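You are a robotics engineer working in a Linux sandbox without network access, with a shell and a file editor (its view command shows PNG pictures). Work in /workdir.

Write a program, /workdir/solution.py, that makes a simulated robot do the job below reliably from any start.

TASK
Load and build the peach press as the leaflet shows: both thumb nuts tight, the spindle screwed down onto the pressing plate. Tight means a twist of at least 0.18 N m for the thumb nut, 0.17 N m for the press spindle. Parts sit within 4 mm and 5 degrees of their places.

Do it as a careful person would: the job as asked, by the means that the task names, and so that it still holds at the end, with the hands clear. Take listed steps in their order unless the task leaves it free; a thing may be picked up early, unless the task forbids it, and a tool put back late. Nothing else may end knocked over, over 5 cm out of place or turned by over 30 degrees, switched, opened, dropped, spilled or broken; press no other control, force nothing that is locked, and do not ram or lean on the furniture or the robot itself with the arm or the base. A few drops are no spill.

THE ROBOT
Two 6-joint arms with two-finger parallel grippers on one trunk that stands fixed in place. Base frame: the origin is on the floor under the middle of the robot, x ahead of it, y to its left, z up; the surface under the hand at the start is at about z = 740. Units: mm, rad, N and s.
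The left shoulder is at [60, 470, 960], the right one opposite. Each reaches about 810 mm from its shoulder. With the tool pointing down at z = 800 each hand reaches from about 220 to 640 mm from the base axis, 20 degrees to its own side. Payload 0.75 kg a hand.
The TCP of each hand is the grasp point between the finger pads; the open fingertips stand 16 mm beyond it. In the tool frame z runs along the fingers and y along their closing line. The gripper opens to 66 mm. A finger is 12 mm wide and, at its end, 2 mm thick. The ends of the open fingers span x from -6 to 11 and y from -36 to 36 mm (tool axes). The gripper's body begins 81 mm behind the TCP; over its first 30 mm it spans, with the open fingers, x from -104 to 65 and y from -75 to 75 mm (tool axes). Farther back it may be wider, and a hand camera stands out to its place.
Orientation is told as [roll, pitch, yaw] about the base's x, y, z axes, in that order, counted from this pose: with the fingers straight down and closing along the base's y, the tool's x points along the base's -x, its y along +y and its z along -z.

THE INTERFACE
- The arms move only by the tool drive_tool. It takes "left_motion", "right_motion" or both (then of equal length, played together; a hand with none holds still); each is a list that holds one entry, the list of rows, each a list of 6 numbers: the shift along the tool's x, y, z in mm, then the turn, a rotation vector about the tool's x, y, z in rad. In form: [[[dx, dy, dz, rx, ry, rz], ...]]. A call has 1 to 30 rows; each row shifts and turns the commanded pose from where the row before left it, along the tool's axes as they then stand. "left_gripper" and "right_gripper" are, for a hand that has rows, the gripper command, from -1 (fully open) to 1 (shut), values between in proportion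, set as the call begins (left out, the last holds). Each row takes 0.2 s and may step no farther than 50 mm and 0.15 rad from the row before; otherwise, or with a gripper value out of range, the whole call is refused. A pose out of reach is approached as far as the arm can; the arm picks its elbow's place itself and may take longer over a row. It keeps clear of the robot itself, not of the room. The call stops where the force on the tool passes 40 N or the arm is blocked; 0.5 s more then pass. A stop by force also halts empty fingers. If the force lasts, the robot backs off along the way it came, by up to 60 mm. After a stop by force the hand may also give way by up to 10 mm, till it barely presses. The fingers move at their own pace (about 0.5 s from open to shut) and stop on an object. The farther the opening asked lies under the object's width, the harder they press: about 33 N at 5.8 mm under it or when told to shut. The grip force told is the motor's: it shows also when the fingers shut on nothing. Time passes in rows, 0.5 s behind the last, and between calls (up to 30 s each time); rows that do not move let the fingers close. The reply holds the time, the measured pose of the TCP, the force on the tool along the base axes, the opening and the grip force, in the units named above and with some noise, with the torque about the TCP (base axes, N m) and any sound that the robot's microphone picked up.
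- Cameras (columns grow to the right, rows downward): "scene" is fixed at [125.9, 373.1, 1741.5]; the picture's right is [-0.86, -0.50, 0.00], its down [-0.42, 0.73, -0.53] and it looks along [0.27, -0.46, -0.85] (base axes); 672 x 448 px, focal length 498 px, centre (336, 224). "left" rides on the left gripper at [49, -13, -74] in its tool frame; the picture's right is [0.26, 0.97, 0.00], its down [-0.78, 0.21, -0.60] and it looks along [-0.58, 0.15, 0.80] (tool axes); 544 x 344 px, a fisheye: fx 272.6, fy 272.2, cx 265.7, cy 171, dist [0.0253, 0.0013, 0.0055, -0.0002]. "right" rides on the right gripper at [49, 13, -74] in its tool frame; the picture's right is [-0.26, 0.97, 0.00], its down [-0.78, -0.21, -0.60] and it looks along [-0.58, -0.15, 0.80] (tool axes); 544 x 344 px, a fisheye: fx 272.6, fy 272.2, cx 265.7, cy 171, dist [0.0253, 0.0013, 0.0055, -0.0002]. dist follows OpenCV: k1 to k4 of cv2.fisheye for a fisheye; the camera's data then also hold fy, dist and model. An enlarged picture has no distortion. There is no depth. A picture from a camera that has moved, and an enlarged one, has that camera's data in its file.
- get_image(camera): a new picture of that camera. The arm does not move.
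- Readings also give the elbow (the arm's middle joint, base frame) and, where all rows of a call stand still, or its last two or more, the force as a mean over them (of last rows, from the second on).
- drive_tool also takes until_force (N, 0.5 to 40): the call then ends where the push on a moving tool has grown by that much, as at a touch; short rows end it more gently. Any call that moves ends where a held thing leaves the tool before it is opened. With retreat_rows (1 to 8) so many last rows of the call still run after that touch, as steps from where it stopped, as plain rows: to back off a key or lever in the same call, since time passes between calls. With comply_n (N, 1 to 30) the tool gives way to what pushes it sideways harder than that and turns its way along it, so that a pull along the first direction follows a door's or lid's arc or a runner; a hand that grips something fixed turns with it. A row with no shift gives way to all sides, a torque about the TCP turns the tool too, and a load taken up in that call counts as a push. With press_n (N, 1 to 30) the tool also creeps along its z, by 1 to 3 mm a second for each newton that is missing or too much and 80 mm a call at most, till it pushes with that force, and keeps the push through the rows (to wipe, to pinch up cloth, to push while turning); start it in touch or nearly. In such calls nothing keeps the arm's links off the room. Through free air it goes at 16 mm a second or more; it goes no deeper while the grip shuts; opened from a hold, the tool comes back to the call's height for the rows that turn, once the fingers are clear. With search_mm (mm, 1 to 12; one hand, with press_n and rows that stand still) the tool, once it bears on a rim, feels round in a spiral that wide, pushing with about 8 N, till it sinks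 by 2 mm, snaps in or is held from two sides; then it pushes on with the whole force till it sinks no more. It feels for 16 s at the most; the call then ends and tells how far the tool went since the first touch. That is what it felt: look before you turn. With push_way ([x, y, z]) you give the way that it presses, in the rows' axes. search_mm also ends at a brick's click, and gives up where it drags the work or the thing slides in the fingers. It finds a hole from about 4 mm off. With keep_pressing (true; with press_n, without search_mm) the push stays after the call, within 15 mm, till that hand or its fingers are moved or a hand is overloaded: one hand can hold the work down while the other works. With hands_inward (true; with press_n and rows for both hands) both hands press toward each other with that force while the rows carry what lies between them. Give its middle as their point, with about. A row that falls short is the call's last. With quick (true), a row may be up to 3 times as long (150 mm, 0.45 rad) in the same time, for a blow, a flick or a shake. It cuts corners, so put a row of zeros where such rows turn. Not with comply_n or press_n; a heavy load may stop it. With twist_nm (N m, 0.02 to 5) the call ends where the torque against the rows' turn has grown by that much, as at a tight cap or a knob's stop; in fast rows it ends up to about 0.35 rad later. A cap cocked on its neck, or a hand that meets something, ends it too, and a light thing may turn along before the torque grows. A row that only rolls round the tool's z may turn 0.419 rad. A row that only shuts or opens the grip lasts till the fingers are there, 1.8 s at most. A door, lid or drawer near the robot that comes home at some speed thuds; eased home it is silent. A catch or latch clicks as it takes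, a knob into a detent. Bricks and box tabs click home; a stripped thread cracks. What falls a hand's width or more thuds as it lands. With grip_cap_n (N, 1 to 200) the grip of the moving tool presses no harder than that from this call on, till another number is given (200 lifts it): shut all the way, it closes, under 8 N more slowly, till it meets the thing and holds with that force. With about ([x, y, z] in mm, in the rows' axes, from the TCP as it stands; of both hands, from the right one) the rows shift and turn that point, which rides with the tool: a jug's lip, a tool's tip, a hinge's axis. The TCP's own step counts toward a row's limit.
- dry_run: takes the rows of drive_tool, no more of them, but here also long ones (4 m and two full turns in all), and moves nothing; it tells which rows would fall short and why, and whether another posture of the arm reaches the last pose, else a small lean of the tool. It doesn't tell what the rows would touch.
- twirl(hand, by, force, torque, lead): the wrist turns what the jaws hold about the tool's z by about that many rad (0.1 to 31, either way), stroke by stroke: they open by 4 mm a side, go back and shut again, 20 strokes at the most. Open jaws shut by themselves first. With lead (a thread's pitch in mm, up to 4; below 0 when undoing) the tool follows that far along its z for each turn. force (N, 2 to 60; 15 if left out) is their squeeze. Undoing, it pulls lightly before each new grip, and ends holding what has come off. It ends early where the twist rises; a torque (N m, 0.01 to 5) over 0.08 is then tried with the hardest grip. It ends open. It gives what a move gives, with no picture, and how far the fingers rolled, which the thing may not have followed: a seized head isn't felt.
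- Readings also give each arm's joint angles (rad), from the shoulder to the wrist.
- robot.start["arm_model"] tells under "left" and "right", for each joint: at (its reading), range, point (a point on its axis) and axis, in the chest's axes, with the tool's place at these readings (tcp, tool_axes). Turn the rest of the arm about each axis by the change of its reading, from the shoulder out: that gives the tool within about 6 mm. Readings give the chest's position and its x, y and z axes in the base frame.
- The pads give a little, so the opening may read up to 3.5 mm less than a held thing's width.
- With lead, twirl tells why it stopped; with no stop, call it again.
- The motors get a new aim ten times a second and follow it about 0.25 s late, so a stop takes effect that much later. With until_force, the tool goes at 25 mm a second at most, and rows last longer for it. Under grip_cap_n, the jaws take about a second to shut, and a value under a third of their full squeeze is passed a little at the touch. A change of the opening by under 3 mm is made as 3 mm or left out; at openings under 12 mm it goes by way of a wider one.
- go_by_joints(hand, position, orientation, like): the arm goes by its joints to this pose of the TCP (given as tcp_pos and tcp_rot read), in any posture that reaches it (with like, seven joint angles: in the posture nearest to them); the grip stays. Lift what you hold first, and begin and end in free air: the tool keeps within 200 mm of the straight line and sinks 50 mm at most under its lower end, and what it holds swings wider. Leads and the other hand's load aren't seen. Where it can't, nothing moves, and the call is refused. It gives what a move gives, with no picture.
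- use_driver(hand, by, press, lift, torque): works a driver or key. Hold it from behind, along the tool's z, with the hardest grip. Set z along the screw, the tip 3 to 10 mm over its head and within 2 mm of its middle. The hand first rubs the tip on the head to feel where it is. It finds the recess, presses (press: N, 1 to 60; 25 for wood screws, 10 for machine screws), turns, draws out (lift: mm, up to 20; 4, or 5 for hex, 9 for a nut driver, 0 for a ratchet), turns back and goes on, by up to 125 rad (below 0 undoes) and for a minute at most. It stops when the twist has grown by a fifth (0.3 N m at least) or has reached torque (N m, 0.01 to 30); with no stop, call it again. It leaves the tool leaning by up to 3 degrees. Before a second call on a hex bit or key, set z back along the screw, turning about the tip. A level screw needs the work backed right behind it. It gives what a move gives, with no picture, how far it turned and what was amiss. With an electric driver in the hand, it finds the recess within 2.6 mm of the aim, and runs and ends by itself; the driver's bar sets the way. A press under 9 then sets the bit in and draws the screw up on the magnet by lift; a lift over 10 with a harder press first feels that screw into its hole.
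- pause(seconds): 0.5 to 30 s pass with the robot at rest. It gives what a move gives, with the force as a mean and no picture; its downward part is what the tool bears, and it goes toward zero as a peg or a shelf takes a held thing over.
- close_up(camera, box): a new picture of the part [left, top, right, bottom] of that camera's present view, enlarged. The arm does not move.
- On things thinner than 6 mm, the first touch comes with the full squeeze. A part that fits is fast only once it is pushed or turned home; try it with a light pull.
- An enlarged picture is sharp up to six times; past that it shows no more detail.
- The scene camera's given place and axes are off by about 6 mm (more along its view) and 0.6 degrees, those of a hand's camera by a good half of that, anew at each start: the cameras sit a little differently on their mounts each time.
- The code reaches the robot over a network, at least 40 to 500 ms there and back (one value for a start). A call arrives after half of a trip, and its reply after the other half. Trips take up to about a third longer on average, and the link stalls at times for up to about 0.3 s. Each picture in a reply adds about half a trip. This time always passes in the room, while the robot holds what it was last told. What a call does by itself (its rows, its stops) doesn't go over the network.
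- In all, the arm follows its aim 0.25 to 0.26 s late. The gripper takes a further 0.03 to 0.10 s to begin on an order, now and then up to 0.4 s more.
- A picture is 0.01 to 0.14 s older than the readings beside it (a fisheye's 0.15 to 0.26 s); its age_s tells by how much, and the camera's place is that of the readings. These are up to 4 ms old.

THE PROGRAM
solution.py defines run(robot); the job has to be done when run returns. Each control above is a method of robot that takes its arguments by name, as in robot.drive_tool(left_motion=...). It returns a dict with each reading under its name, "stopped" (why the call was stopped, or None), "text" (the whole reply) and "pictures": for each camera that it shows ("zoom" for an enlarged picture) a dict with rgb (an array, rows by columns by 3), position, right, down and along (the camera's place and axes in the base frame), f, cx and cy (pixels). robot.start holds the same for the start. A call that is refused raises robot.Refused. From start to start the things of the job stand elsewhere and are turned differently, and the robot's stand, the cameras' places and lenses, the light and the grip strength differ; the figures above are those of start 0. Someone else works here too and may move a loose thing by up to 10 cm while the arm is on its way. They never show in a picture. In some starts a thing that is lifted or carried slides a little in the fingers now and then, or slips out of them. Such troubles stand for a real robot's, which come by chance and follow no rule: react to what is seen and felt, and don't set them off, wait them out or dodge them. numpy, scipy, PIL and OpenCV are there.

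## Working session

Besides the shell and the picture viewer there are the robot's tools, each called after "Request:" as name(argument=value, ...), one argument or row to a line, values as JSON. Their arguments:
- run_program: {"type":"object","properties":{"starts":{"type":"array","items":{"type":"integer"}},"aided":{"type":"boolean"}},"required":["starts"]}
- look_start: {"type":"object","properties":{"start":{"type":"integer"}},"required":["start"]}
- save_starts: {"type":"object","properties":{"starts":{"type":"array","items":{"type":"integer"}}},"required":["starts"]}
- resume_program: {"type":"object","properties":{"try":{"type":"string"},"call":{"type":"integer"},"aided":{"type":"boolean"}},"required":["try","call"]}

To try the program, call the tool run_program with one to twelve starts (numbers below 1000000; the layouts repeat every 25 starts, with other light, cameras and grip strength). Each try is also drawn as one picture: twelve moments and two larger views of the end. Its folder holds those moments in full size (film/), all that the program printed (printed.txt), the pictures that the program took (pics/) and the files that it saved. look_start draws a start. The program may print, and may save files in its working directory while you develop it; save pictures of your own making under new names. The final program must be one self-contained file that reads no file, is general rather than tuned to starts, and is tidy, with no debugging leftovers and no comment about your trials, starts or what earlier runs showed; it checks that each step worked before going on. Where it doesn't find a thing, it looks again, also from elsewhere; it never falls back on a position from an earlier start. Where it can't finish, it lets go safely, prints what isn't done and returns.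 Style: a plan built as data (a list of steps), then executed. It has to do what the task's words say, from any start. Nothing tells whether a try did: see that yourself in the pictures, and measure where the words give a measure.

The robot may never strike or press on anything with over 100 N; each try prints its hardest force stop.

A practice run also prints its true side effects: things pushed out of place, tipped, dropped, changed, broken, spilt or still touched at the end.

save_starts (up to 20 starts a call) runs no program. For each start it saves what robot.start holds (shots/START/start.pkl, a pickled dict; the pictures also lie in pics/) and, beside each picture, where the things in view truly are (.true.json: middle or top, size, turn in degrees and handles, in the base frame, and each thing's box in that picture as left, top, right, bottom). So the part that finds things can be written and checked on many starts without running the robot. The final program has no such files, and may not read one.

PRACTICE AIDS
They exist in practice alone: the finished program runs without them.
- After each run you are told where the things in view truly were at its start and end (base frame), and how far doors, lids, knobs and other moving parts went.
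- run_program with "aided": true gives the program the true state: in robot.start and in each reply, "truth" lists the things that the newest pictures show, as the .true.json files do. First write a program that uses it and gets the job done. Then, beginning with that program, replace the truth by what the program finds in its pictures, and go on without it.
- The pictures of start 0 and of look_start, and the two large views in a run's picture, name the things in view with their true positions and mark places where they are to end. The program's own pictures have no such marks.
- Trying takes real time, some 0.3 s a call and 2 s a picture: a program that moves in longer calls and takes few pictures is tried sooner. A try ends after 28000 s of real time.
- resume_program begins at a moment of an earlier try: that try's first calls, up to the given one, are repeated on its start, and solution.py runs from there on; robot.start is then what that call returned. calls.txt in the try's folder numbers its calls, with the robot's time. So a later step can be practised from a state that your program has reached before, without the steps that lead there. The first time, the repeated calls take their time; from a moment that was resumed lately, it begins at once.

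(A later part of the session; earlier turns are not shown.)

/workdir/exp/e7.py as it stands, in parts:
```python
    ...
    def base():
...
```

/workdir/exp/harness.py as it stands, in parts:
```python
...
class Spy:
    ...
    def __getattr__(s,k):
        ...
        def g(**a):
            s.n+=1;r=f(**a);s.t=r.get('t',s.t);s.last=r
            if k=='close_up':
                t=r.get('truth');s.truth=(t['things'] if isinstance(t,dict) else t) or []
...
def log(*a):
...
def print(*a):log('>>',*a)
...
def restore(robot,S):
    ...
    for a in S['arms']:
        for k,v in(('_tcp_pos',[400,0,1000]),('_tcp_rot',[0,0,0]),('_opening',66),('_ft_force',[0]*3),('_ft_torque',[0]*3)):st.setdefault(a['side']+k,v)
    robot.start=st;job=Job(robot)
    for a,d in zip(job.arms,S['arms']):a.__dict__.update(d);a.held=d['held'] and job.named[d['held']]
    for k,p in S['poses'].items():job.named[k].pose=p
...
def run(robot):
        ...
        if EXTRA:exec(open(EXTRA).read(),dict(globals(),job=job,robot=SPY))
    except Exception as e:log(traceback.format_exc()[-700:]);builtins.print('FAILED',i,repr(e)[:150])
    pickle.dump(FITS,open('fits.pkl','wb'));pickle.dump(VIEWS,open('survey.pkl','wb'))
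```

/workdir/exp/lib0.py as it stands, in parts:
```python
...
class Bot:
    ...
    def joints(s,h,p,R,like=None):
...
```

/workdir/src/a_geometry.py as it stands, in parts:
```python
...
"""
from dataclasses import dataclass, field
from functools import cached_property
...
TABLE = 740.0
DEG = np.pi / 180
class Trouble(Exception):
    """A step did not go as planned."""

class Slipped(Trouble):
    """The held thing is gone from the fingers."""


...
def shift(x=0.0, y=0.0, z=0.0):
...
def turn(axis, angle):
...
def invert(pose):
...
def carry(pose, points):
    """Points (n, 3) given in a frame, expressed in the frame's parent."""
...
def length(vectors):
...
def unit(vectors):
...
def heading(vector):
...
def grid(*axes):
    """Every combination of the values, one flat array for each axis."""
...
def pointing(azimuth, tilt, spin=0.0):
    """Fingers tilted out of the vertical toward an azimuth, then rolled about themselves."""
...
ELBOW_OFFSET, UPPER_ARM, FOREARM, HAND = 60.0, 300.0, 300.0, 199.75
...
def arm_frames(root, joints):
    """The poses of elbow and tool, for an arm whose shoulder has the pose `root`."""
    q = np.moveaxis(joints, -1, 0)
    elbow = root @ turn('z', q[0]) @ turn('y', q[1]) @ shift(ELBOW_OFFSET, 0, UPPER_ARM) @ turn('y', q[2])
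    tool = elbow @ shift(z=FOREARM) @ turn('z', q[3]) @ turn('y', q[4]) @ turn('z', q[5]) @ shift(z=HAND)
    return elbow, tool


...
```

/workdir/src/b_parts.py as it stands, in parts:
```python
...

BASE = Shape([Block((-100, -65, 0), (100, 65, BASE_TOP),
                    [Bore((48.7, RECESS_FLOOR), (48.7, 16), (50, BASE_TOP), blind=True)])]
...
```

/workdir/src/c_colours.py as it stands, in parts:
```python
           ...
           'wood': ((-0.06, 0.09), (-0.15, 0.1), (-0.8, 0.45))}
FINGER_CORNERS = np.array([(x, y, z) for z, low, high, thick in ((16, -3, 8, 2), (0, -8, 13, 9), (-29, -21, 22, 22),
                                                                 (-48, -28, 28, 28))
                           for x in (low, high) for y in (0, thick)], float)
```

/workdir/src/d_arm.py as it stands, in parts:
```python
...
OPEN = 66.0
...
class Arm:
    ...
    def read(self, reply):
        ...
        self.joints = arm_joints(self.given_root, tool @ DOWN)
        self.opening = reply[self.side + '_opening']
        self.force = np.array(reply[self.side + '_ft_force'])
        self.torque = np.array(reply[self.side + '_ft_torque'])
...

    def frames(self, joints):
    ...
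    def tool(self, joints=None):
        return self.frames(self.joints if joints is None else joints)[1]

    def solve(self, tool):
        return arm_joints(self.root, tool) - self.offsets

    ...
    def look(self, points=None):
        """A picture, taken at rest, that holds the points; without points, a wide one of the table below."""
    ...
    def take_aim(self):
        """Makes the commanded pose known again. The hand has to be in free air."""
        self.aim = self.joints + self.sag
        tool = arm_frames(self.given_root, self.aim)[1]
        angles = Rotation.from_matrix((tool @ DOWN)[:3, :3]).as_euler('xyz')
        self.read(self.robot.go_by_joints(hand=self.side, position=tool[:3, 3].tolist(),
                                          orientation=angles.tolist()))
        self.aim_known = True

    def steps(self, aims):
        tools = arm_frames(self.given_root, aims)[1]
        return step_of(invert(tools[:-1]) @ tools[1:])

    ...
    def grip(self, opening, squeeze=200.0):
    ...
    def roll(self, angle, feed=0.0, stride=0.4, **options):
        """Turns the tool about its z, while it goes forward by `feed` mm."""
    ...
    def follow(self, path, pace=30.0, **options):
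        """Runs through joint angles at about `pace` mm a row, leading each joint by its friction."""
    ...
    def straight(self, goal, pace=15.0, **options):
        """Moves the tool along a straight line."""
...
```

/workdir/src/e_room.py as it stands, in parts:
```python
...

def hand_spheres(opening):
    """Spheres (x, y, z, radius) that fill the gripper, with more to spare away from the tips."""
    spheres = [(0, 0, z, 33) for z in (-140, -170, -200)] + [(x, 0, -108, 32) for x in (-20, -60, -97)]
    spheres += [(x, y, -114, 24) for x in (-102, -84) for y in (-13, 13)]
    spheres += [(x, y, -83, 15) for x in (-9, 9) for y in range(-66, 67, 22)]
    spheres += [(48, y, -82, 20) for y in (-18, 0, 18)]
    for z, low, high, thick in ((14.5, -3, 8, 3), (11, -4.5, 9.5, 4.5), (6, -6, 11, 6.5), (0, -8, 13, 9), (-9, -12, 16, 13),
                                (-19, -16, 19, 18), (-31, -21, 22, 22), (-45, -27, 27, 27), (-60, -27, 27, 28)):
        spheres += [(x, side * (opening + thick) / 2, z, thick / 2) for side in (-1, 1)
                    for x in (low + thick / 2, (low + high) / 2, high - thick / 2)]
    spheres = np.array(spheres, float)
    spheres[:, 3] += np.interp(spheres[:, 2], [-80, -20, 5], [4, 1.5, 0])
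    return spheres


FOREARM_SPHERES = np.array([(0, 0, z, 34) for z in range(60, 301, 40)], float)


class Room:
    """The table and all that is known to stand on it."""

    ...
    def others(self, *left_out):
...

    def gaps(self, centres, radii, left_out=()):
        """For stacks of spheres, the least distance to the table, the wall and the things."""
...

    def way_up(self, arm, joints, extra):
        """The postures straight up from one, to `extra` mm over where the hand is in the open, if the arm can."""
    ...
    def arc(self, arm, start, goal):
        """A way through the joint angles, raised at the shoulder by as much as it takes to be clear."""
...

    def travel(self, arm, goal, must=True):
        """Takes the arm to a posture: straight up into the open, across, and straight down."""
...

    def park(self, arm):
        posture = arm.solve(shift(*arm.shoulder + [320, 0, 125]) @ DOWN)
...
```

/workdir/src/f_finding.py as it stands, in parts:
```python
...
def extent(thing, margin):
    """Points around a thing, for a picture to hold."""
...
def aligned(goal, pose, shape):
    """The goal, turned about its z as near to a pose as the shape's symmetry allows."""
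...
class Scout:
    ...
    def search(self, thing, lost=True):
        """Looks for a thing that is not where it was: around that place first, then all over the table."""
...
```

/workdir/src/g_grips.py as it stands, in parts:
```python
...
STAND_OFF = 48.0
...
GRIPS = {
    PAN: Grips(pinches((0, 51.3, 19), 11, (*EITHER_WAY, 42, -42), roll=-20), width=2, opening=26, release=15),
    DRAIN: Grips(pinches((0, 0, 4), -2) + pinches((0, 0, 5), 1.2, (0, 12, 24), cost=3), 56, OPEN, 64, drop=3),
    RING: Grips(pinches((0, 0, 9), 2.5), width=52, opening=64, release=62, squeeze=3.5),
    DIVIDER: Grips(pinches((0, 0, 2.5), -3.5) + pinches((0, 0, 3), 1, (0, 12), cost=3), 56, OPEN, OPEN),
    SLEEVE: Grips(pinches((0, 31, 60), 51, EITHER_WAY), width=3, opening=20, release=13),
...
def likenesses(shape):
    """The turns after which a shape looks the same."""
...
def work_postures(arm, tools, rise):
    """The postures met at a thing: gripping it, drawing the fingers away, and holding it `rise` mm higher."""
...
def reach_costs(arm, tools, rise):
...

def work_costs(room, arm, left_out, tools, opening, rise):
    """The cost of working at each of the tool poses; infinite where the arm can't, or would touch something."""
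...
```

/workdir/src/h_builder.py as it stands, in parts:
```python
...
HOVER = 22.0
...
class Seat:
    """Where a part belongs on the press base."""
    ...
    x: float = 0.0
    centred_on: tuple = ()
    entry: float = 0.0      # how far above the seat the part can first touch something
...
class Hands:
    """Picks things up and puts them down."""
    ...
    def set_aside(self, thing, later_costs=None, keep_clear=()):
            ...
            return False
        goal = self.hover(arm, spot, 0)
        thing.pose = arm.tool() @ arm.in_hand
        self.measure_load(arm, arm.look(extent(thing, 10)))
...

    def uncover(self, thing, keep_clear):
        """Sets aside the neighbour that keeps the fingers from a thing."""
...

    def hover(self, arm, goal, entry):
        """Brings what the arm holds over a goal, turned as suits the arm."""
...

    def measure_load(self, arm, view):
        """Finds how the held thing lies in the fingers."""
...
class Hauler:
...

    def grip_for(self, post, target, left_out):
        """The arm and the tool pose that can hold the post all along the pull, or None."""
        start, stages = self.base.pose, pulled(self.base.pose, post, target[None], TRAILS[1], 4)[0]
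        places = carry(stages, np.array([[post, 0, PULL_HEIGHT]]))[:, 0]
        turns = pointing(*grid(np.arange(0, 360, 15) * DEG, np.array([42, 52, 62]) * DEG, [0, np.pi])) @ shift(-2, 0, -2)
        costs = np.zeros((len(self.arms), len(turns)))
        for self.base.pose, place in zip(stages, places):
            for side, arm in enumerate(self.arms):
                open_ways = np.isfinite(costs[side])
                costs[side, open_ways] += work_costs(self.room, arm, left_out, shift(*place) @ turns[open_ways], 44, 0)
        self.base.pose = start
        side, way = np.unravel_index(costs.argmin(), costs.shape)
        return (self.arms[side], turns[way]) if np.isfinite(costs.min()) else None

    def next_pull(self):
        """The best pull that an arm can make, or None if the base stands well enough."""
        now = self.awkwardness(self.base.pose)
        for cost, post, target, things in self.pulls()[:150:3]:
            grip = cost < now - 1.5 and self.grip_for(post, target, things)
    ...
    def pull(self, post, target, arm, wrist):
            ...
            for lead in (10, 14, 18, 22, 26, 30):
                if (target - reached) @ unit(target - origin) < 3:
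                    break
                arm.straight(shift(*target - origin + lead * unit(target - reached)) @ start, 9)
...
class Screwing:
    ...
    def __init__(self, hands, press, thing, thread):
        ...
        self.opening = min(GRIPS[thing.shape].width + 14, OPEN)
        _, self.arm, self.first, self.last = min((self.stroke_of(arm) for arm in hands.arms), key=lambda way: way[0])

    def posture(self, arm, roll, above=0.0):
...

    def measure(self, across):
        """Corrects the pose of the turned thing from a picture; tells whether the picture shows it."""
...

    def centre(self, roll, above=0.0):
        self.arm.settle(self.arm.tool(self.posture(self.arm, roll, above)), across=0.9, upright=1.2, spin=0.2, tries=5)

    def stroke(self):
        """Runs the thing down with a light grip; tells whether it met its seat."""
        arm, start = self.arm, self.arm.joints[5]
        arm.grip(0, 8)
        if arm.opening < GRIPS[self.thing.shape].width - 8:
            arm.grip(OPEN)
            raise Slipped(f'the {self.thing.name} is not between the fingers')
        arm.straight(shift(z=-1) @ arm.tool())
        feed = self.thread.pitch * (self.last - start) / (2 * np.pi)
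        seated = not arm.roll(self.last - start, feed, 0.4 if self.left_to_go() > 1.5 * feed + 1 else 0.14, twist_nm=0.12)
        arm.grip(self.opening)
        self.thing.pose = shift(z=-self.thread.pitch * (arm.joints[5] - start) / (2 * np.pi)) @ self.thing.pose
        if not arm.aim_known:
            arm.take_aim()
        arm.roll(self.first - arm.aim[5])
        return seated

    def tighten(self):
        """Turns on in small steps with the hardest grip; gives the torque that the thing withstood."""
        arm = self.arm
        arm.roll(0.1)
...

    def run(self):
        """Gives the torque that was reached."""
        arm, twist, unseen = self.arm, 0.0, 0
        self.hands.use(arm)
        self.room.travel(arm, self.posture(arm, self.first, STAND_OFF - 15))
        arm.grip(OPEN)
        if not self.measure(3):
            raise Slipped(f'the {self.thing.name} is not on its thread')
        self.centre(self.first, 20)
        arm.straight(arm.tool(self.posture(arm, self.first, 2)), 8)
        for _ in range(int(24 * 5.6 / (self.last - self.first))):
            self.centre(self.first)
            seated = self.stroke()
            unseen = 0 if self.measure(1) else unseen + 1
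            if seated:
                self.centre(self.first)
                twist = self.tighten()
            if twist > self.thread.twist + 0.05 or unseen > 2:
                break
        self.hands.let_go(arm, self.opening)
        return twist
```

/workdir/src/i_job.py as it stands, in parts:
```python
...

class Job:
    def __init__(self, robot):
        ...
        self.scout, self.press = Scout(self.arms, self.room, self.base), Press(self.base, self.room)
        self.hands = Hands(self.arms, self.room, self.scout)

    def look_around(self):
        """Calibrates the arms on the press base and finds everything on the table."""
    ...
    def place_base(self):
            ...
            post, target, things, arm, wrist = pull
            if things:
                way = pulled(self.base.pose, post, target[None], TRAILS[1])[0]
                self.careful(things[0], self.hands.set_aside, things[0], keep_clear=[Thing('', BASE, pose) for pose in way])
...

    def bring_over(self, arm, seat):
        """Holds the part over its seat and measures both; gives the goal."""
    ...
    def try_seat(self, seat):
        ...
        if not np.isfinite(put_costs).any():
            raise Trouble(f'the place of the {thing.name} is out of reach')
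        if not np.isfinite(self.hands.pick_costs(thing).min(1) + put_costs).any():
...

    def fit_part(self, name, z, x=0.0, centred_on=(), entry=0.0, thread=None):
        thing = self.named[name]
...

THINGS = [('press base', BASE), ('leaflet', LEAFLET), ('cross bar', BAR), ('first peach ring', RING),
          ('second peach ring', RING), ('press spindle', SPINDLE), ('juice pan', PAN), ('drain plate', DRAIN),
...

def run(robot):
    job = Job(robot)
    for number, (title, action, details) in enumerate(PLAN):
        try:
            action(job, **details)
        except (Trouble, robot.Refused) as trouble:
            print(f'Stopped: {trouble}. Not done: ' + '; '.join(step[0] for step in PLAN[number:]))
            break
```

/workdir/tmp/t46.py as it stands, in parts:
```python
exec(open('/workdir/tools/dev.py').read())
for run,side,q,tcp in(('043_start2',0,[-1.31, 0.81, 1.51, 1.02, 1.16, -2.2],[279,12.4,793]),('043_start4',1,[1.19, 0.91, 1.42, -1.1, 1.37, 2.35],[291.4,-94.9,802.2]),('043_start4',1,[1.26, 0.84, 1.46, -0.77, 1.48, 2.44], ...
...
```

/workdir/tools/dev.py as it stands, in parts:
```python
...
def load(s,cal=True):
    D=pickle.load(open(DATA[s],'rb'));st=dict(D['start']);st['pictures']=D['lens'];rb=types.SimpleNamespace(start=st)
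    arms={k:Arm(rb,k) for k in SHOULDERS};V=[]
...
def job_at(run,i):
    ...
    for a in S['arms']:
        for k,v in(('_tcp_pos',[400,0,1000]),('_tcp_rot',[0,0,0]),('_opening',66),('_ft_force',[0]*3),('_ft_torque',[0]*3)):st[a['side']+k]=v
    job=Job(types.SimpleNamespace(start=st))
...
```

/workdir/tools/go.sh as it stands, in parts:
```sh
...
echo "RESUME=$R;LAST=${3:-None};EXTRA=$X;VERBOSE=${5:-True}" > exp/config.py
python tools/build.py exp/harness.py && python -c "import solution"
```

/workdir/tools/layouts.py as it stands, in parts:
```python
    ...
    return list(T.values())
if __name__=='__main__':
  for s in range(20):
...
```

Request:
run_program(
  starts=[0],
  aided=true,
)

```text
start 0: the program ran to its end; ended at 16 s after 50 calls; force stops 0; side effects: none; picture: runs/044_start0/film.png
truly, at the start (base frame, mm): press base middle [418.0, -176.0, 811.0], turned 6.0 degrees; juice pan middle [427.0, 89.0, 753.0], turned -103.0 degrees; drain plate middle [681.0, 151.0, 764.0], turned -122.0 degrees; press sleeve middle [486.0, 281.0, 773.0], turned 105.0 degrees; peach ring middle [375.0, -426.0, 752.0], turned -87.0 degrees; divider plate middle [725.0, 224.0, 762.0], turned -122.0 degrees; peach ring middle [379.0, -502.0, 752.0], turned -87.0 degrees; pressing plate middle [636.0, 79.0, 779.0], turned -122.0 degrees; cross bar middle [523.0, -391.0, 752.0], turned 16.0 degrees; thumb nut middle [508.0, -296.0, 748.0], turned 1.0 degrees; press spindle middle [729.0, -533.0, 756.0], turned 26.0 degrees; fruit dish middle [377.0, -464.0, 744.0], turned -87.0 degrees; spindle rest middle [593.0, -490.0, 760.0], turned -95.0 degrees; plate board middle [681.0, 151.0, 750.0], turned -122.0 degrees
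truly, at the end (base frame, mm): press base middle [418.0, -176.0, 811.0], turned 6.0 degrees; juice pan middle [427.0, 89.0, 753.0], turned -103.0 degrees; drain plate middle [681.0, 151.0, 764.0], turned -122.0 degrees; press sleeve middle [486.0, 281.0, 773.0], turned 105.0 degrees; peach ring middle [375.0, -426.0, 752.0], turned -87.0 degrees; divider plate middle [725.0, 224.0, 762.0], turned -122.0 degrees; peach ring middle [379.0, -502.0, 752.0], turned -87.0 degrees; pressing plate middle [636.0, 79.0, 779.0], turned -122.0 degrees; cross bar middle [523.0, -391.0, 752.0], turned 16.0 degrees; thumb nut middle [508.0, -296.0, 748.0], turned 1.0 degrees; press spindle middle [729.0, -533.0, 756.0], turned 26.0 degrees; fruit dish middle [377.0, -464.0, 744.0], turned -87.0 degrees; spindle rest middle [593.0, -490.0, 760.0], turned -95.0 degrees; plate board middle [681.0, 151.0, 750.0], turned -122.0 degrees
left 0 [(150, (850, True)), (180, (850, True)), (190, (825, True)), (200, (790, True)), (210, (760, True)), (220, (760, True)), (230, (760, True)), (250, None)]
left 150 [(150, (850, True)), (180, (850, True)), (190, (825, True)), (200, (790, True)), (210, (760, True)), (220, (760, True)), (230, (760, True)), (250, None)]
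left 330 [(150, (850, True)), (180, (850, True)), (190, (825, True)), (200, (790, True)), (210, (760, True)), (220, (760, True)), (230, (760, True)), (250, None)]
right -100 [(150, (850, True)), (180, (850, True)), (190, (825, True)), (200, (790, True)), (210, (760, True)), (220, (760, True)), (230, (760, True)), (250, None)]
right -330 [(150, (850, True)), (180, (850, True)), (190, (825, True)), (200, (790, True)), (210, (760, True)), (220, (760, True)), (230, (760, True)), (250, None)]
right -500 [(150, (865, True)), (180, (860, True)), (190, (845, True)), (200, (840, True)), (210, (830, True)), (220, (815, True)), (230, (800, True)), (250, None)]
every row is in reach
```

```bash
cd /workdir; cat > tmp/e1.py <<'E'
exec(open('/workdir/tools/ed.py').read())
A,D,R,F,G,H,J=['src/'+n for n in('a_geometry.py','d_arm.py','e_room.py','f_finding.py','g_grips.py','h_builder.py','i_job.py')]
sub(A,'''    """The poses of elbow and tool, for an arm whose shoulder has the pose `root`."""
    q = np.moveaxis(joints, -1, 0)
    elbow = root @ turn('z', q[0]) @ turn('y', q[1]) @ shift(ELBOW_OFFSET, 0, UPPER_ARM) @ turn('y', q[2])
    tool = elbow @ shift(z=FOREARM) @ turn('z', q[3]) @ turn('y', q[4]) @ turn('z', q[5]) @ shift(z=HAND)
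    return elbow, tool
''','''    """The poses of upper arm, forearm and tool, for an arm whose shoulder has the pose `root`."""
    q = np.moveaxis(joints, -1, 0)
    upper = root @ turn('z', q[0]) @ turn('y', q[1]) @ shift(z=UPPER_ARM)
    fore = upper @ shift(ELBOW_OFFSET) @ turn('y', q[2]) @ shift(z=FOREARM)
    return upper, fore, fore @ turn('z', q[3]) @ turn('y', q[4]) @ turn('z', q[5]) @ shift(z=HAND)
''')
s=open(D).read()
s=s.replace("self.frames(self.joints if joints is None else joints)[1]","self.frames(self.joints if joints is None else joints)[-1]")
s=s.replace("arm_frames(self.given_root, self.aim)[1]","self.given_tool(self.aim)").replace("arm_frames(self.given_root, aims)[1]","self.given_tool(aims)")
s=s.replace('''    def solve(self, tool):''','''    def given_tool(self, joints):
        """The tool's pose as the robot itself reckons it."""
        return arm_frames(self.given_root, joints)[-1]

    def solve(self, tool):''')
s=s.replace("""        self.opening = reply[self.side + '_opening']
""","""        self.readings = reply[self.side + '_joint angles']
        self.opening = reply[self.side + '_opening']
""")
s=s.replace("""                                          orientation=angles.tolist()))""","""                                          orientation=angles.tolist(), like=list(self.readings)))""")
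open(D,'w').write(s)
cut(R,'def hand_spheres','class Room','''def hand_spheres(opening):
    """Spheres (x, y, z, radius) that fill the gripper, the fingertips first and with the least to spare."""
    spheres = [(x, side * (opening + thick) / 2, z, thick / 2) for z, low, high, thick in FINGER for side in (-1, 1)
               for x in (low + thick / 2, (low + high) / 2, high - thick / 2)]
    spheres += [(x, y, -83, 15) for x in (-9, 9) for y in range(-66, 67, 22)]
    spheres += [(48, y, -82, 20) for y in (-18, 0, 18)]
    spheres += [(x, y, -114, 24) for x in (-102, -84) for y in (-13, 13)]
    spheres += [(0, 0, z, 33) for z in (-140, -170, -200)] + [(x, 0, -108, 32) for x in (-20, -60, -97)]
    spheres = np.array(spheres, float)
    spheres[:, 3] += np.interp(spheres[:, 2], [-80, -20, 5], [4, 1.5, 0])
    return spheres


TIP_SPHERES = 36
UPPER_ARM_SPHERES = np.array([(0, 0, 0, 55), (ELBOW_OFFSET, 0, 0, 50)])
FOREARM_SPHERES = np.array([(0, 0, -back, 34) for back in range(0, 241, 40)], float)
BODY_FRONT, BODY_TOP = 183.0, 870.0


''')
cut(R,'    def gaps(self','    def way_up','''    def gaps(self, arm, joints, opening=None, left_out=()):
        """How far each of an arm's spheres is from all else; with no opening given, the hand is taken as it is."""
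        hand = hand_spheres(arm.opening if opening is None else opening)
        if opening is None and arm.held:
            load = carry(arm.in_hand, arm.held.shape.creases[::3, 0])
            hand, left_out = np.vstack([hand, np.c_[load, np.zeros(len(load))]]), [arm.held, *left_out]
        links = list(zip(arm.frames(joints), (UPPER_ARM_SPHERES, FOREARM_SPHERES, hand)))[::-1]
        centres = np.concatenate([carry(frame, spheres[:, :3]) for frame, spheres in links], -2)
        radii = np.concatenate([spheres[:, 3] for _, spheres in links])
        x, y, z = np.moveaxis(centres, -1, 0)
        least = np.minimum.reduce([z - self.floor, y - self.right + 20, corner_distance(x - BODY_FRONT, z - BODY_TOP)])
        for thing in self.others(*left_out):
            near = length(centres - thing.middle) - radii < thing.shape.radius + 30
            if near.any():
                least[near] = np.minimum(least[near], thing.distance(centres[near]))
        return np.minimum(least - radii, 30.0)

    def clearance(self, arm, joints, opening=None, left_out=()):
        return self.gaps(arm, joints, opening, left_out).min(-1)

''')
cut(R,'    def travel(self','    def park','''    def way(self, arm, goal, headroom):
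        """The three legs of a way to a posture: straight up into the open, across, and straight down."""
        for extra_up, extra_down in ((headroom, headroom // 2), (0, 0), (30, 30), (0, 80), (80, 0), (80, 80), (160, 160)):
            up, down = self.way_up(arm, arm.joints, extra_up), self.way_up(arm, goal, extra_down)[::-1]
            across = self.arc(arm, up[-1], down[0])
            if across is not None:
                return up[1:], across, down[1:]
        return None

    def travel(self, arm, goal, must=True):
        """Takes the arm to a posture, a load on a low way; after a stop it goes on higher and more slowly."""
        for headroom, pace in ((0, 30) if arm.held else (40, 42), (60, 18), (120, 12)):
            legs = self.way(arm, goal, headroom)
            if legs is None:
                break
            if not arm.aim_known:
                arm.take_aim()
            if all(arm.follow(leg, min(pace, limit)) for leg, limit in zip(legs, (15, pace, 12)) if len(leg)):
                return True
            print(f'The {arm.side} arm was stopped on its way.')
        if must:
            raise Trouble(f'the {arm.side} arm has no clear way')
        return False

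''')
cut('src/c_colours.py','FINGER_CORNERS','@@END','') if False else None
s=open('src/c_colours.py').read();s=s[:s.index('FINGER_CORNERS')]+'''FINGER_CORNERS = np.array([(x, y, z) for z, low, high, thick in FINGER for x in (low, high) for y in (0, thick)], float)
''';open('src/c_colours.py','w').write(s)
sub('src/b_parts.py','''BASE = Shape([Block((-100''','''# Cuts through a finger along the tool's z: (z, least x, greatest x, thickness).
FINGER = [(14.5, -3, 8, 3), (11, -4.5, 9.5, 4.5), (6, -6, 11, 6.5), (0, -8, 13, 9), (-9, -12, 16, 13),
          (-19, -16, 19, 18), (-31, -21, 22, 22), (-45, -27, 27, 27), (-60, -27, 27, 28)]

BASE = Shape([Block((-100''')
cut(G,'def work_costs','@@END','') if False else None
s=open(G).read();s=s[:s.index('def work_costs')]+'''def work_costs(room, arm, left_out, tools, opening, rise, touching=np.inf):
    """The cost of working at each of the tool poses, with `touching` on top where the arm comes too close to something."""
    costs = reach_costs(arm, tools, rise)
    possible = np.isfinite(costs)
    if possible.any():
        gaps = room.gaps(arm, work_postures(arm, tools[possible], rise), opening, left_out)
        tips, body = gaps[..., :TIP_SPHERES].min(-1), gaps[..., TIP_SPHERES:].min((-1, -2))
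        lacking = np.maximum(np.maximum(-tips[:, 0], 1 - tips[:, 1:].min(1)), 0) + 3 * np.maximum(2 - body, 0)
        costs[possible] += (3 / (1 + tips[:, 1:].min(1).clip(0)) + 6 / (6 + tips[:, 3].clip(0)) + 8 / (4 + body.clip(0))
                            + np.where(lacking > 0, touching + 2 * lacking, 0))
    return costs
''';open(G,'w').write(s)
E
cat tools/ed.py; python tmp/e1.py; grep -n "FINGER" src/*.py
```

```text
def sub(f,a,b,n=1):
    f='/workdir/'+f;s=open(f).read(); assert a in s,(f,a); assert n==0 or s.count(a)==1,('ambiguous',f,a); open(f,'w').write(s.replace(a,b))
def cut(f,a,b,new):
    f='/workdir/'+f;s=open(f).read();i=s.index(a);j=s.index(b,i) if b else len(s);open(f,'w').write(s[:i]+new+s[j:])
src/b_parts.py:15:FINGER = [(14.5, -3, 8, 3), (11, -4.5, 9.5, 4.5), (6, -6, 11, 6.5), (0, -8, 13, 9), (-9, -12, 16, 13),
src/c_colours.py:11:FINGER_CORNERS = np.array([(x, y, z) for z, low, high, thick in FINGER for x in (low, high) for y in (0, thick)], float)
src/c_vision.py:46:            corners = FINGER_CORNERS * [1, side, 1] + [0, side * self.opening / 2, 0]
src/e_room.py:6:    spheres = [(x, side * (opening + thick) / 2, z, thick / 2) for z, low, high, thick in FINGER for side in (-1, 1)
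```

```bash
cd /workdir; cat > tmp/e2.py <<'E'
exec(open('/workdir/tools/ed.py').read())
A,D,R,F,G,H,J=['src/'+n for n in('a_geometry.py','d_arm.py','e_room.py','f_finding.py','g_grips.py','h_builder.py','i_job.py')]
cut('src/b_parts.py','# Cuts through a finger','BASE = Shape','')
cut('src/c_colours.py','FINGER_CORNERS',None,'''FINGER_CORNERS = np.array([(x, y, z) for z, low, high, thick in ((16, -3, 8, 2), (0, -8, 13, 9), (-29, -21, 22, 22),
                                                                 (-48, -28, 28, 28))
                           for x in (low, high) for y in (0, thick)], float)
''')
sub(R,'''def hand_spheres''','''# Cuts through a finger along the tool's z: (z, least x, greatest x, thickness).
FINGER = [(14.5, -3, 8, 3), (11, -4.5, 9.5, 4.5), (6, -6, 11, 6.5), (0, -8, 13, 9), (-9, -12, 16, 13),
          (-19, -16, 19, 18), (-31, -21, 22, 22), (-45, -27, 27, 27), (-60, -27, 27, 28)]


def hand_spheres''')
# hands
cut(H,'''        goal = self.hover(arm, spot, 0)
        thing.pose''','''    def uncover''','''        self.put_down(arm, spot)
        return True

    def put_down(self, arm, spot):
        thing = arm.held
        goal = self.hover(arm, spot, 0)
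        thing.pose = arm.tool() @ arm.in_hand
        self.measure_load(arm, arm.look(extent(thing, 10)))
        self.lower(arm, aligned(goal, thing.pose, thing.shape), 0, exact=False)
        self.let_go(arm, GRIPS[thing.shape].release)
        if not self.recheck(arm, thing):
            self.scout.search(thing)

    def free(self, arm):
        """Lays what an arm holds on the nearest spot that will do, and opens the hand."""
        if arm.held:
            arm.held.pose = arm.tool() @ arm.in_hand
            spots = self.free_spots(arm.held, ())[:200:2]
            self.put_down(arm, min(spots, key=lambda spot: self.hold_costs(arm, spot, 0).min()))
        arm.grip(OPEN)

''')
cut(H,'    def hover(self','    def measure_load','''    def hold_costs(self, arm, goal, entry):
        """The cost of putting what the arm holds at a goal, for each of its turns."""
        grips = GRIPS[arm.held.shape]
        tools = shift(z=grips.drop) @ goal @ likenesses(arm.held.shape) @ invert(arm.in_hand)
        return work_costs(self.room, arm, [arm.held], tools, grips.release, entry + HOVER, touching=4)

    def hover(self, arm, goal, entry):
        """Brings what the arm holds over a goal, turned as suits the arm."""
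        costs = self.hold_costs(arm, goal, entry)
        if costs.min() > 25:
            raise Trouble(f'the {arm.held.name} cannot be put down there as it is held')
        goal = goal @ likenesses(arm.held.shape)[costs.argmin()]
        self.room.travel(arm, arm.solve(shift(z=entry + HOVER) @ goal @ invert(arm.in_hand)))
        return goal

''')
cut(H,'    def grip_for','    def next_pull','''    def grip_for(self, post, target, left_out):
        """The arm and the tool pose that can hold the post all along the pull, with a finger behind it; or None."""
        start = self.base.pose
        way = unit(target - carry(start, np.array([[post, 0, 0]]))[0, :2])
        stages = pulled(start, post, target[None] + 10 * way, TRAILS[1], 4)[0]
        places = carry(stages, np.array([[post, 0, PULL_HEIGHT - 8]]))[:, 0]
        turns = pointing(*grid(np.arange(0, 360, 10) * DEG, np.array([34, 42, 52]) * DEG, [0, np.pi])) @ shift(-2, 0, -2)
        square = np.abs(turns[:, :2, 1] @ way)
        costs = np.tile(np.where(square > 0.78, 40 * (1 - square), np.inf), (len(self.arms), 1))
        for self.base.pose, place in zip(stages, places):
            for side, arm in enumerate(self.arms):
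                open_ways = np.isfinite(costs[side])
                costs[side, open_ways] += work_costs(self.room, arm, left_out, shift(*place) @ turns[open_ways], 44, 0)
        self.base.pose = start
        side, best = np.unravel_index(costs.argmin(), costs.shape)
        return (self.arms[side], turns[best]) if np.isfinite(costs.min()) else None

''')
sub(H,'''                if (target - reached) @ unit(target - origin) < 3:
                    break''','''                if (target - reached) @ unit(target - origin) < 3 or arm.opening < 11:
                    break''')
# screwing
sub(H,'''        _, self.arm, self.first, self.last = min((self.stroke_of(arm) for arm in hands.arms), key=lambda way: way[0])
''','''        cost, self.arm, self.first, self.last = min(map(self.stroke_of, hands.arms), key=lambda way: way[0])
        if not np.isfinite(cost):
            raise OutOfReach(f'no arm can turn the {thing.name} where the press stands')
''')
cut(H,'    def measure(self, across):','    def centre','''    def measure(self, view, across):
        """Corrects the pose of the turned thing from a view; tells whether the view shows it."""
        level = shift(*self.thing.pose[:3, 3]) @ turn('z', heading(self.thing.pose[:3, 0]))
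        seen = fit(view, self.thing.shape, level, [across, across, 2.5, 0.02, 0.02, 0], [self.press.base])
        if seen.near_merit > 0.45:
            self.thing.pose = seen.pose
        return seen.near_merit > 0.45

''')
cut(H,'    def stroke(self):','    def tighten','''    def stroke(self):
        """Runs the thing down with a light grip; tells whether it met its seat."""
        arm, start = self.arm, self.arm.joints[5]
        arm.straight(shift(z=-1) @ arm.tool())
        feed = self.thread.pitch * (self.last - start) / (2 * np.pi)
        seated = not arm.roll(self.last - start, feed, 0.4 if self.left_to_go() > 1.5 * feed + 1 else 0.14, twist_nm=0.12)
        arm.grip(self.opening)
        self.thing.pose = shift(z=-self.thread.pitch * (arm.joints[5] - start) / (2 * np.pi)) @ self.thing.pose
        return seated

    def wind_back(self):
        """Rolls the open hand back for the next stroke, with the fingertips kept over the bar."""
        arm = self.arm
        if not arm.aim_known:
            arm.take_aim()
        if (invert(self.thing.pose) @ arm.tool())[2, 3] < self.thread.grasp - 1.5:
            self.centre(arm.joints[5], 1)
        arm.roll(self.first - arm.aim[5])

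''')
cut(H,'    def run(self):\n        """Gives the torque',None,'''    def run(self):
        """Gives the torque that was reached, or None if the thing is lost from sight."""
        arm, thing, twist = self.arm, self.thing, 0.0
        self.hands.use(arm)
        self.room.travel(arm, self.posture(arm, self.first, STAND_OFF - 15))
        arm.grip(OPEN)
        view = arm.look(extent(thing, 45))
        if not (self.press.measure(view, [thing]) and self.measure(view, 3)):
            return None
        self.centre(self.first, 20)
        arm.straight(arm.tool(self.posture(arm, self.first, 2)), 8)
        for _ in range(int(12 * 5.6 / (self.last - self.first))):
            self.centre(self.first)
            arm.grip(0, 8)
            seated = arm.opening > GRIPS[thing.shape].width - 8 and self.stroke()
            if arm.opening < self.opening - 3:
                break
            self.wind_back()
            if not self.measure(arm.look(extent(thing, 13)), 1):
                break
            if seated:
                self.centre(self.first)
                twist = self.tighten()
                if twist > self.thread.twist + 0.05:
                    break
                self.wind_back()
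        self.hands.let_go(arm, self.opening)
        return twist
''')
sub(A,'''class Slipped(Trouble):''','''class OutOfReach(Trouble):
    """The press stands where the arms can't work on it."""


class Slipped(Trouble):''')
E
python tmp/e2.py; sed -n '/def tighten/,$p' src/h_builder.py
```

```text
    def tighten(self):
        """Turns on in small steps with the hardest grip; gives the torque that the thing withstood."""
        arm = self.arm
        arm.roll(0.1)
        friction = np.mean([arm.twist() for _ in range(4) if arm.roll(0.01)])
        arm.grip(0)
        twists = [0.0]
        while len(twists) < 25 and np.mean(twists[-2:]) < self.thread.twist + 0.1 and arm.roll(0.015):
            twists.append(arm.twist() - friction)
        arm.grip(self.opening)
        return np.convolve(twists, [0.5, 0.5]).max()

    def run(self):
        """Gives the torque that was reached, or None if the thing is lost from sight."""
        arm, thing, twist = self.arm, self.thing, 0.0
        self.hands.use(arm)
        self.room.travel(arm, self.posture(arm, self.first, STAND_OFF - 15))
        arm.grip(OPEN)
        view = arm.look(extent(thing, 45))
        if not (self.press.measure(view, [thing]) and self.measure(view, 3)):
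            return None
        self.centre(self.first, 20)
        arm.straight(arm.tool(self.posture(arm, self.first, 2)), 8)
        for _ in range(int(12 * 5.6 / (self.last - self.first))):
            self.centre(self.first)
            arm.grip(0, 8)
            seated = arm.opening > GRIPS[thing.shape].width - 8 and self.stroke()
            if arm.opening < self.opening - 3:
                break
            self.wind_back()
            if not self.measure(arm.look(extent(thing, 13)), 1):
                break
            if seated:
                self.centre(self.first)
                twist = self.tighten()
                if twist > self.thread.twist + 0.05:
                    break
                self.wind_back()
        self.hands.let_go(arm, self.opening)
        return twist
```

```bash
cd /workdir; cat > tmp/e3.py <<'E'
exec(open('/workdir/tools/ed.py').read())
A,D,R,F,G,H,J=['src/'+n for n in('a_geometry.py','d_arm.py','e_room.py','f_finding.py','g_grips.py','h_builder.py','i_job.py')]
cut(H,'''        """Gives the torque that was reached, or None''','''        self.centre(self.first, 20)''','''        """Gives the torque that was reached; it breaks off where the press is not seen in its place."""
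        arm, thing, twist = self.arm, self.thing, 0.0
        self.hands.use(arm)
        self.room.travel(arm, self.posture(arm, self.first, STAND_OFF - 15))
        arm.grip(OPEN)
        view, on_base = arm.look(extent(thing, 45)), invert(self.press.base.pose) @ thing.pose
        if not self.press.measure(view, [thing]):
            return twist
        thing.pose = self.press.base.pose @ on_base
        if not self.measure(view, 3):
            raise Slipped(f'the {thing.name} is not on its thread')
''')
cut(J,'''            if things:
                way = pulled''','''    def bring_over''','''            way = [Thing('', BASE, pose) for pose in pulled(self.base.pose, post, target[None], TRAILS[1])[0]]
            if things:
                self.careful(things[0], self.hands.set_aside, things[0], keep_clear=way)
            else:
                self.careful(self.base, hauler.pull, post, target, arm, wrist)

    def careful(self, thing, action, *details, **options):
        """Carries out an action with a thing; after a mishap it frees the hands, looks again and gives False."""
        try:
            return action(*details, **options)
        except Trouble as trouble:
            print(f'{thing.name}: {trouble}')
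            self.mishaps += 1
            if self.mishaps > MOST_MISHAPS:
                raise
            try:
                for arm in self.arms:
                    self.hands.free(arm)
            except Slipped as slip:
                print(f'{thing.name}: {slip}')
            if isinstance(trouble, OutOfReach):
                self.place_base()
            elif not isinstance(trouble, Stuck):
                self.scout.search(thing)
            return False

''')
sub(J,'''        self.hands = Hands(self.arms, self.room, self.scout)
''','''        self.hands = Hands(self.arms, self.room, self.scout)
        self.mishaps = 0
''')
sub(J,'''class Job:''','''MOST_MISHAPS = 12


class Job:''')
sub(J,'''            raise Trouble(f'the place of the {thing.name} is out of reach')''','''            raise OutOfReach('its place is out of reach')''')
cut(J,'    def fit_part','THINGS =','''    def screw_down(self, thing, thread):
        for _ in range(4):
            screwing = Screwing(self.hands, self.press, thing, thread)
            twist = screwing.run()
            if twist > thread.twist + 0.05:
                print(f'{thing.name}: tight at {twist:.2f} N m')
                if screwing.left_to_go() > 3.5:
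                    raise Stuck(f'the {thing.name} is stuck {screwing.left_to_go():.0f} mm over its seat')
                return True
            on_base = invert(self.base.pose) @ thing.pose
            self.scout.search(self.base)
            thing.pose = self.base.pose @ on_base
        raise Stuck(f'the {thing.name} does not get tight')

    def fit_part(self, name, z, x=0.0, centred_on=(), entry=0.0, thread=None):
        thing = self.named[name]
        seat = Seat(thing, z, x, [self.named[other] for other in centred_on], entry)
        for _ in range(12):
            if self.careful(thing, self.try_seat, seat):
                if not thread or self.careful(thing, self.screw_down, thing, thread):
                    return self.press.add(thing)
        raise Trouble(f'the {name} could not be put in its place')

    def stand_clear(self):
        for arm in self.arms:
            self.hands.free(arm)
            self.room.park(arm)


''')
sub(J,'''            if self.mishaps > MOST_MISHAPS:''','''            if self.mishaps > MOST_MISHAPS or isinstance(trouble, Stuck):''')
sub(J,'''            elif not isinstance(trouble, Stuck):''','''            else:''')
sub(A,'''class Slipped(Trouble):''','''class Stuck(Trouble):
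    """A part on its thread does not go where it should."""


class Slipped(Trouble):''')
cut(J,'def run(robot)',None,'''def run(robot):
    job = Job(robot)
    for number, (title, action, details) in enumerate(PLAN):
        try:
            action(job, **details)
        except (Trouble, robot.Refused) as trouble:
            print(f'Stopped: {trouble}. Not done: ' + '; '.join(step[0] for step in PLAN[number:]))
            with suppress(Trouble, robot.Refused):
                job.stand_clear()
            return
''')
sub(A,'from dataclasses import','from contextlib import suppress\nfrom dataclasses import')
X='exp/harness.py'
sub(X,'''            if k=='close_up':''','''            sd=next((x for x in('left','right') if x+'_motion' in a or a.get('hand')==x),None)
            if sd and sd+'_tcp_pos' in r:
                fr=sys._getframe(1);nm=[]
                while fr and len(nm)<5:
                    if fr.f_code.co_name not in('drive','<genexpr>') and fr.f_code.co_name not in nm:nm.append(fr.f_code.co_name)
                    fr=fr.f_back
                with open('trace.txt','a') as ff:builtins.print(s.n,f'{s.t:.0f}',sd[0],'<'.join(nm[:3]),len(a[sd+'_motion'][0]) if sd+'_motion' in a else 'J',np.round(r[sd+'_tcp_pos'],1).tolist(),np.round(np.array(r[sd+'_joint angles'])[[0,1,3,4,5,6]],2).tolist(),'F',np.round(r[sd+'_ft_force']).astype(int).tolist(),'o',r[sd+'_opening'],'STOP' if r.get('stopped') else '',file=ff)
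            if k=='close_up':''')
sub(X,'''    for a,d in zip(job.arms,S['arms']):a.__dict__.update(d);a.held''','''    for a,d in zip(job.arms,S['arms']):a.__dict__.update(d);a.held''')
sub(X,'''('_ft_torque',[0]*3)):st.setdefault''','''('_ft_torque',[0]*3),('_joint angles',[0]*7)):st.setdefault''')
sub(X,'''log(traceback.format_exc()[-700:]);builtins.print('FAILED',i,repr(e)[:150])''','''log(''.join(l+'\\n' for l in traceback.format_exc().split('\\n') if 'File' in l or l[:1]!=' ')[-600:]);builtins.print('FAILED',i,repr(e)[:150])''')
sub('tools/dev.py','''('_ft_torque',[0]*3)):st[a['side']+k]=v''','''('_ft_torque',[0]*3),('_joint angles',[0]*7)):st[a['side']+k]=v''')
sub('tools/dev.py','''st['pictures']=D['lens'];''','''st['pictures']=D['lens'];st.setdefault('left_joint angles',[0]*7);st.setdefault('right_joint angles',[0]*7);''')
E
python tmp/e3.py; cat > tools/plan_all.py <<'E'
# offline feasibility of the plan on the true layouts
exec(open('/workdir/tools/dev.py').read())
from layouts import layout
import builtins,lib
def make(s):
    st=pickle.load(open(f'/workdir/shots/{s}/start.pkl','rb'));job=Job(types.SimpleNamespace(start=st));T=layout(s);used=[]
    for th in list(job.room.things):
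        c=[t for t in T if NAMES.get(t['name']) is th.shape and t not in used]
        if not c: job.room.things.remove(th);continue
        t=c[0];used.append(t);m=np.array(t['centre']);R=turn('z',t['yaw']*DEG)
        if th.shape is LEAFLET: job.room.things.remove(th);continue
        if th.shape is SPINDLE:R=R@turn('y',t['tilt']*DEG)
        th.pose=shift(*m)@R@shift(*-th.shape.middle)
        if th.shape in(BASE,DISH,BOARD,REST):th.pose[2,3]=TABLE
    xs=[carry(t.pose,t.shape.creases[:,0])[:,0].min() for t in job.room.things];job.room.front=max(165,min(xs)-45);job.room.right=-660;job.room.floor=TABLE
    return job
if __name__=='__main__':
  for s in map(int,sys.argv[1:]):
    t0=time.time();job=make(s);h=Hauler(job.hands,job.base);out=[f'{s}: base {job.base.pose[:2,3].round()} awk {h.awkwardness(job.base.pose):.1f}']
    for _ in range(4):
        p=h.next_pull()
        if p is None:break
        post,target,things,arm,wrist=p
        job.base.pose=pulled(job.base.pose,post,target[None],TRAILS[1])[0,-1]
        for t in things:job.room.things.remove(t)
        out.append(f'pull {arm.side[0]} ->{job.base.pose[:2,3].round()} {[t.name for t in things]} awk {h.awkwardness(job.base.pose):.1f}')
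    for title,action,d in PLAN[2:-1]:
        th=job.named[d['name']];seat=Seat(th,d['z'],d.get('x',0),[job.named[o] for o in d.get('centred_on',())],d.get('entry',0));g=GRIPS[th.shape]
        goal=job.press.goal(seat);here=th in job.room.things
        if not here:job.room.things.append(th)
        pose0=th.pose;put=job.hands.put_costs(th,shift(z=g.drop)@goal,seat.entry);tag=th.name.split()[0][:3]+th.name.split()[-1][:3]
        if not np.isfinite(put).any():out.append(f'{tag}:NOPUT')
        elif here:
            pk=job.hands.pick_costs(th).min(1)
            if not np.isfinite(pk).any():out.append(f'{tag}:NOPICK')
            elif not np.isfinite(pk+put).any():out.append(f'{tag}:aside({job.hands.best_spot(th,put,())[0]:.1f})')
            elif (pk+put).min()>9:out.append(f'{tag}:{(pk+put).min():.0f}')
        th.pose=goal
        if d.get('thread'):
            try:
                sc=Screwing(job.hands,job.press,th,d['thread'])
                if sc.last-sc.first<5:out.append(f'{tag}:stroke{sc.last-sc.first:.1f}')
            except Trouble:out.append(f'{tag}:NOSCREW')
            th.pose=shift(z=d['thread'].home-d['z'])@goal
        job.press.add(th)
    print(' | '.join(out),f'({time.time()-t0:.0f}s)',flush=True)
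E
(python tools/plan_all.py 0 1 2 3 4 5 6 7 8 9 > tmp/a.txt 2>&1 &) ; python tools/plan_all.py 10 11 12 13 14 15 16 17 18 19 > tmp/b.txt 2>&1; sleep 45; cat tmp/a.txt tmp/b.txt
```

```text
0: base [ 418. -176.] awk 10.3 | drapla:aside(9.3) | divpla:aside(inf) | presle:aside(3.4) (14s)
1: base [546. -41.] awk 810.8 | pull r ->[333. -82.] ['cross bar', 'juice pan'] awk 3.6 (8s)
2: base [379. -16.] awk 7.5 | pull r ->[338. -41.] [] awk 0.1 (6s)
3: base [ 375. -105.] awk 1.0 | drapla:aside(8.0) | divpla:aside(10.9) | secnut:NOPICK (13s)
4: base [ 467. -108.] awk 221.5 | pull r ->[330. -97.] [] awk 0.1 (7s)
5: base [355. -33.] awk 125.9 | pull r ->[ 306. -107.] [] awk 0.1 (7s)
6: base [511.  11.] awk 680.4 | pull r ->[370.  78.] ['juice pan'] awk 5.1 | pull l ->[355. -63.] [] awk 1.1 (8s)
7: base [437. -96.] awk 163.0 | pull r ->[409. -98.] [] awk 4.1 | drapla:aside(inf) | prespi:NOPICK (4s)
8: base [542.  21.] awk 836.8 | pull l ->[ 386. -102.] ['cross bar', 'press spindle', 'first thumb nut'] awk 1.0 | drapla:aside(8.6) | divpla:aside(11.4) | presle:aside(3.3) (11s)
9: base [314. -12.] awk 67.3 | pull r ->[301. -41.] [] awk 0.1 (7s)
10: base [ 329. -138.] awk 1.0 | crobar:NOPICK (4s)
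11: base [ 572. -145.] awk 549.2 | pull r ->[ 393. -127.] ['cross bar', 'first thumb nut'] awk 20.5 | pull r ->[ 409. -178.] [] awk 8.3 | drapla:aside(7.7) | presle:aside(3.7) (13s)
12: base [ 308. -139.] awk 0.7 (4s)
13: base [402.  21.] awk 269.5 | pull l ->[337. -46.] [] awk 1.2 (8s)
14: base [551. -25.] awk 840.8 | pull r ->[ 335. -104.] [] awk 0.8 (8s)
15: base [432.  -6.] awk 383.5 | pull r ->[379. -58.] [] awk 1.2 | prespi:aside(6.0) (10s)
16: base [489. -26.] awk 462.3 | pull l ->[328. 111.] ['juice pan', 'first thumb nut'] awk 1.0 (7s)
17: base [543. -23.] awk 837.2 | pull r ->[ 338. -105.] ['juice pan', 'first thumb nut', 'second thumb nut'] awk 0.8 (8s)
18: base [ 635. -190.] awk 676.0 | pull r ->[ 451. -261.] ['juice pan'] awk 5.9 | drapla:aside(7.3) | divpla:aside(9.9) | presle:aside(3.2) (14s)
19: base [406.   2.] awk 319.6 | pull l ->[370. 115.] ['juice pan'] awk 8.0 | crobar:NOPICK | prespi:aside(8.0) (8s)
```

```bash
cd /workdir; cat > tmp/t47.py <<'E'
import sys;sys.path.insert(0,'/workdir/tools')
from plan_all import *
for s,name in((3,'second thumb nut'),(7,'press spindle'),(10,'cross bar'),(19,'cross bar'),(0,'divider plate'),(7,'drain plate')):
    job=make(s);th=job.named[name];g=GRIPS[th.shape];tools=th.pose@likenesses(th.shape)[:,None]@g.tools
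    print(s,name,th.middle.round(),'yaw',round(heading(th.pose[:3,0])/DEG),[round(length(th.middle[:2]-a.shoulder[:2])) for a in job.arms],'near',[(o.name,round(float(o.distance(carry(th.pose,th.shape.creases[:,0])).min()))) for o in job.room.others(th) if o.distance(carry(th.pose,th.shape.creases[:,0])).min()<30],job.room.front)
    for arm in job.arms:
        rc=reach_costs(arm,tools,25);ok=np.isfinite(rc)
        if not ok.any():print('  ',arm.side,'no reach');continue
        gaps=job.room.gaps(arm,work_postures(arm,tools[ok],25),g.opening,[th]);tips=gaps[...,:36].min(-1);body=gaps[...,36:].min((-1,-2))
        t=np.minimum(tips[:,0]+1,tips[:,1:].min(1));o=np.argsort(-np.minimum(t,body-1))[:3]
        print('  ',arm.side,ok.sum(),[(round(t[i],1),round(body[i],1),int(gaps[i,:,36:].min(0).argmin()),int(np.argwhere(ok)[i][1])) for i in o])
E
python tmp/t47.py 2>&1 | sed 's/np.float64//g'
```

```text
3 second thumb nut [238. -40. 748.] yaw 82 [540, 465] near [] 165
   left 170 [((4.2), (7.1), 18, 5), ((3.8), (0.0), 31, 4), ((3.9), (-0.0), 32, 3)]
   right 204 [((4.2), (9.5), 43, 5), ((4.2), (7.1), 18, 5), ((3.8), (4.0), 25, 6)]
7 press spindle [ 572. -459.  756.] yaw 95 [1061, 512] near [('spindle rest', -1)] 284.8238775145332
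   left no reach
   right 224 [((0.8), (15.3), 3, 22), ((0.8), (15.5), 2, 23), ((0.4), (9.9), 24, 20)]
10 cross bar [606. -96. 748.] yaw 119 [786, 662] near [] 165.01847249038758
   left no reach
   right no reach
19 cross bar [658. -95. 748.] yaw 119 [823, 706] near [] 242.01847249038758
   left no reach
   right no reach
0 divider plate [725. 224. 762.] yaw -122 [709, 961] near [('drain plate', 29), ('plate board', 7)] 266.7534603507752
   left 7 [((7.8), (21.2), 2, 8), ((7.8), (25.9), 2, 8), ((7.8), (10.7), 2, 8)]
   right no reach
7 drain plate [617. 167. 764.] yaw -68 [634, 846] near [('divider plate', 29), ('pressing plate', 29)] 284.8238775145332
   left 71 [((23.1), (30.0), 0, 15), ((23.1), (30.0), 0, 15), ((23.1), (28.6), 0, 15)]
   right no reach
```

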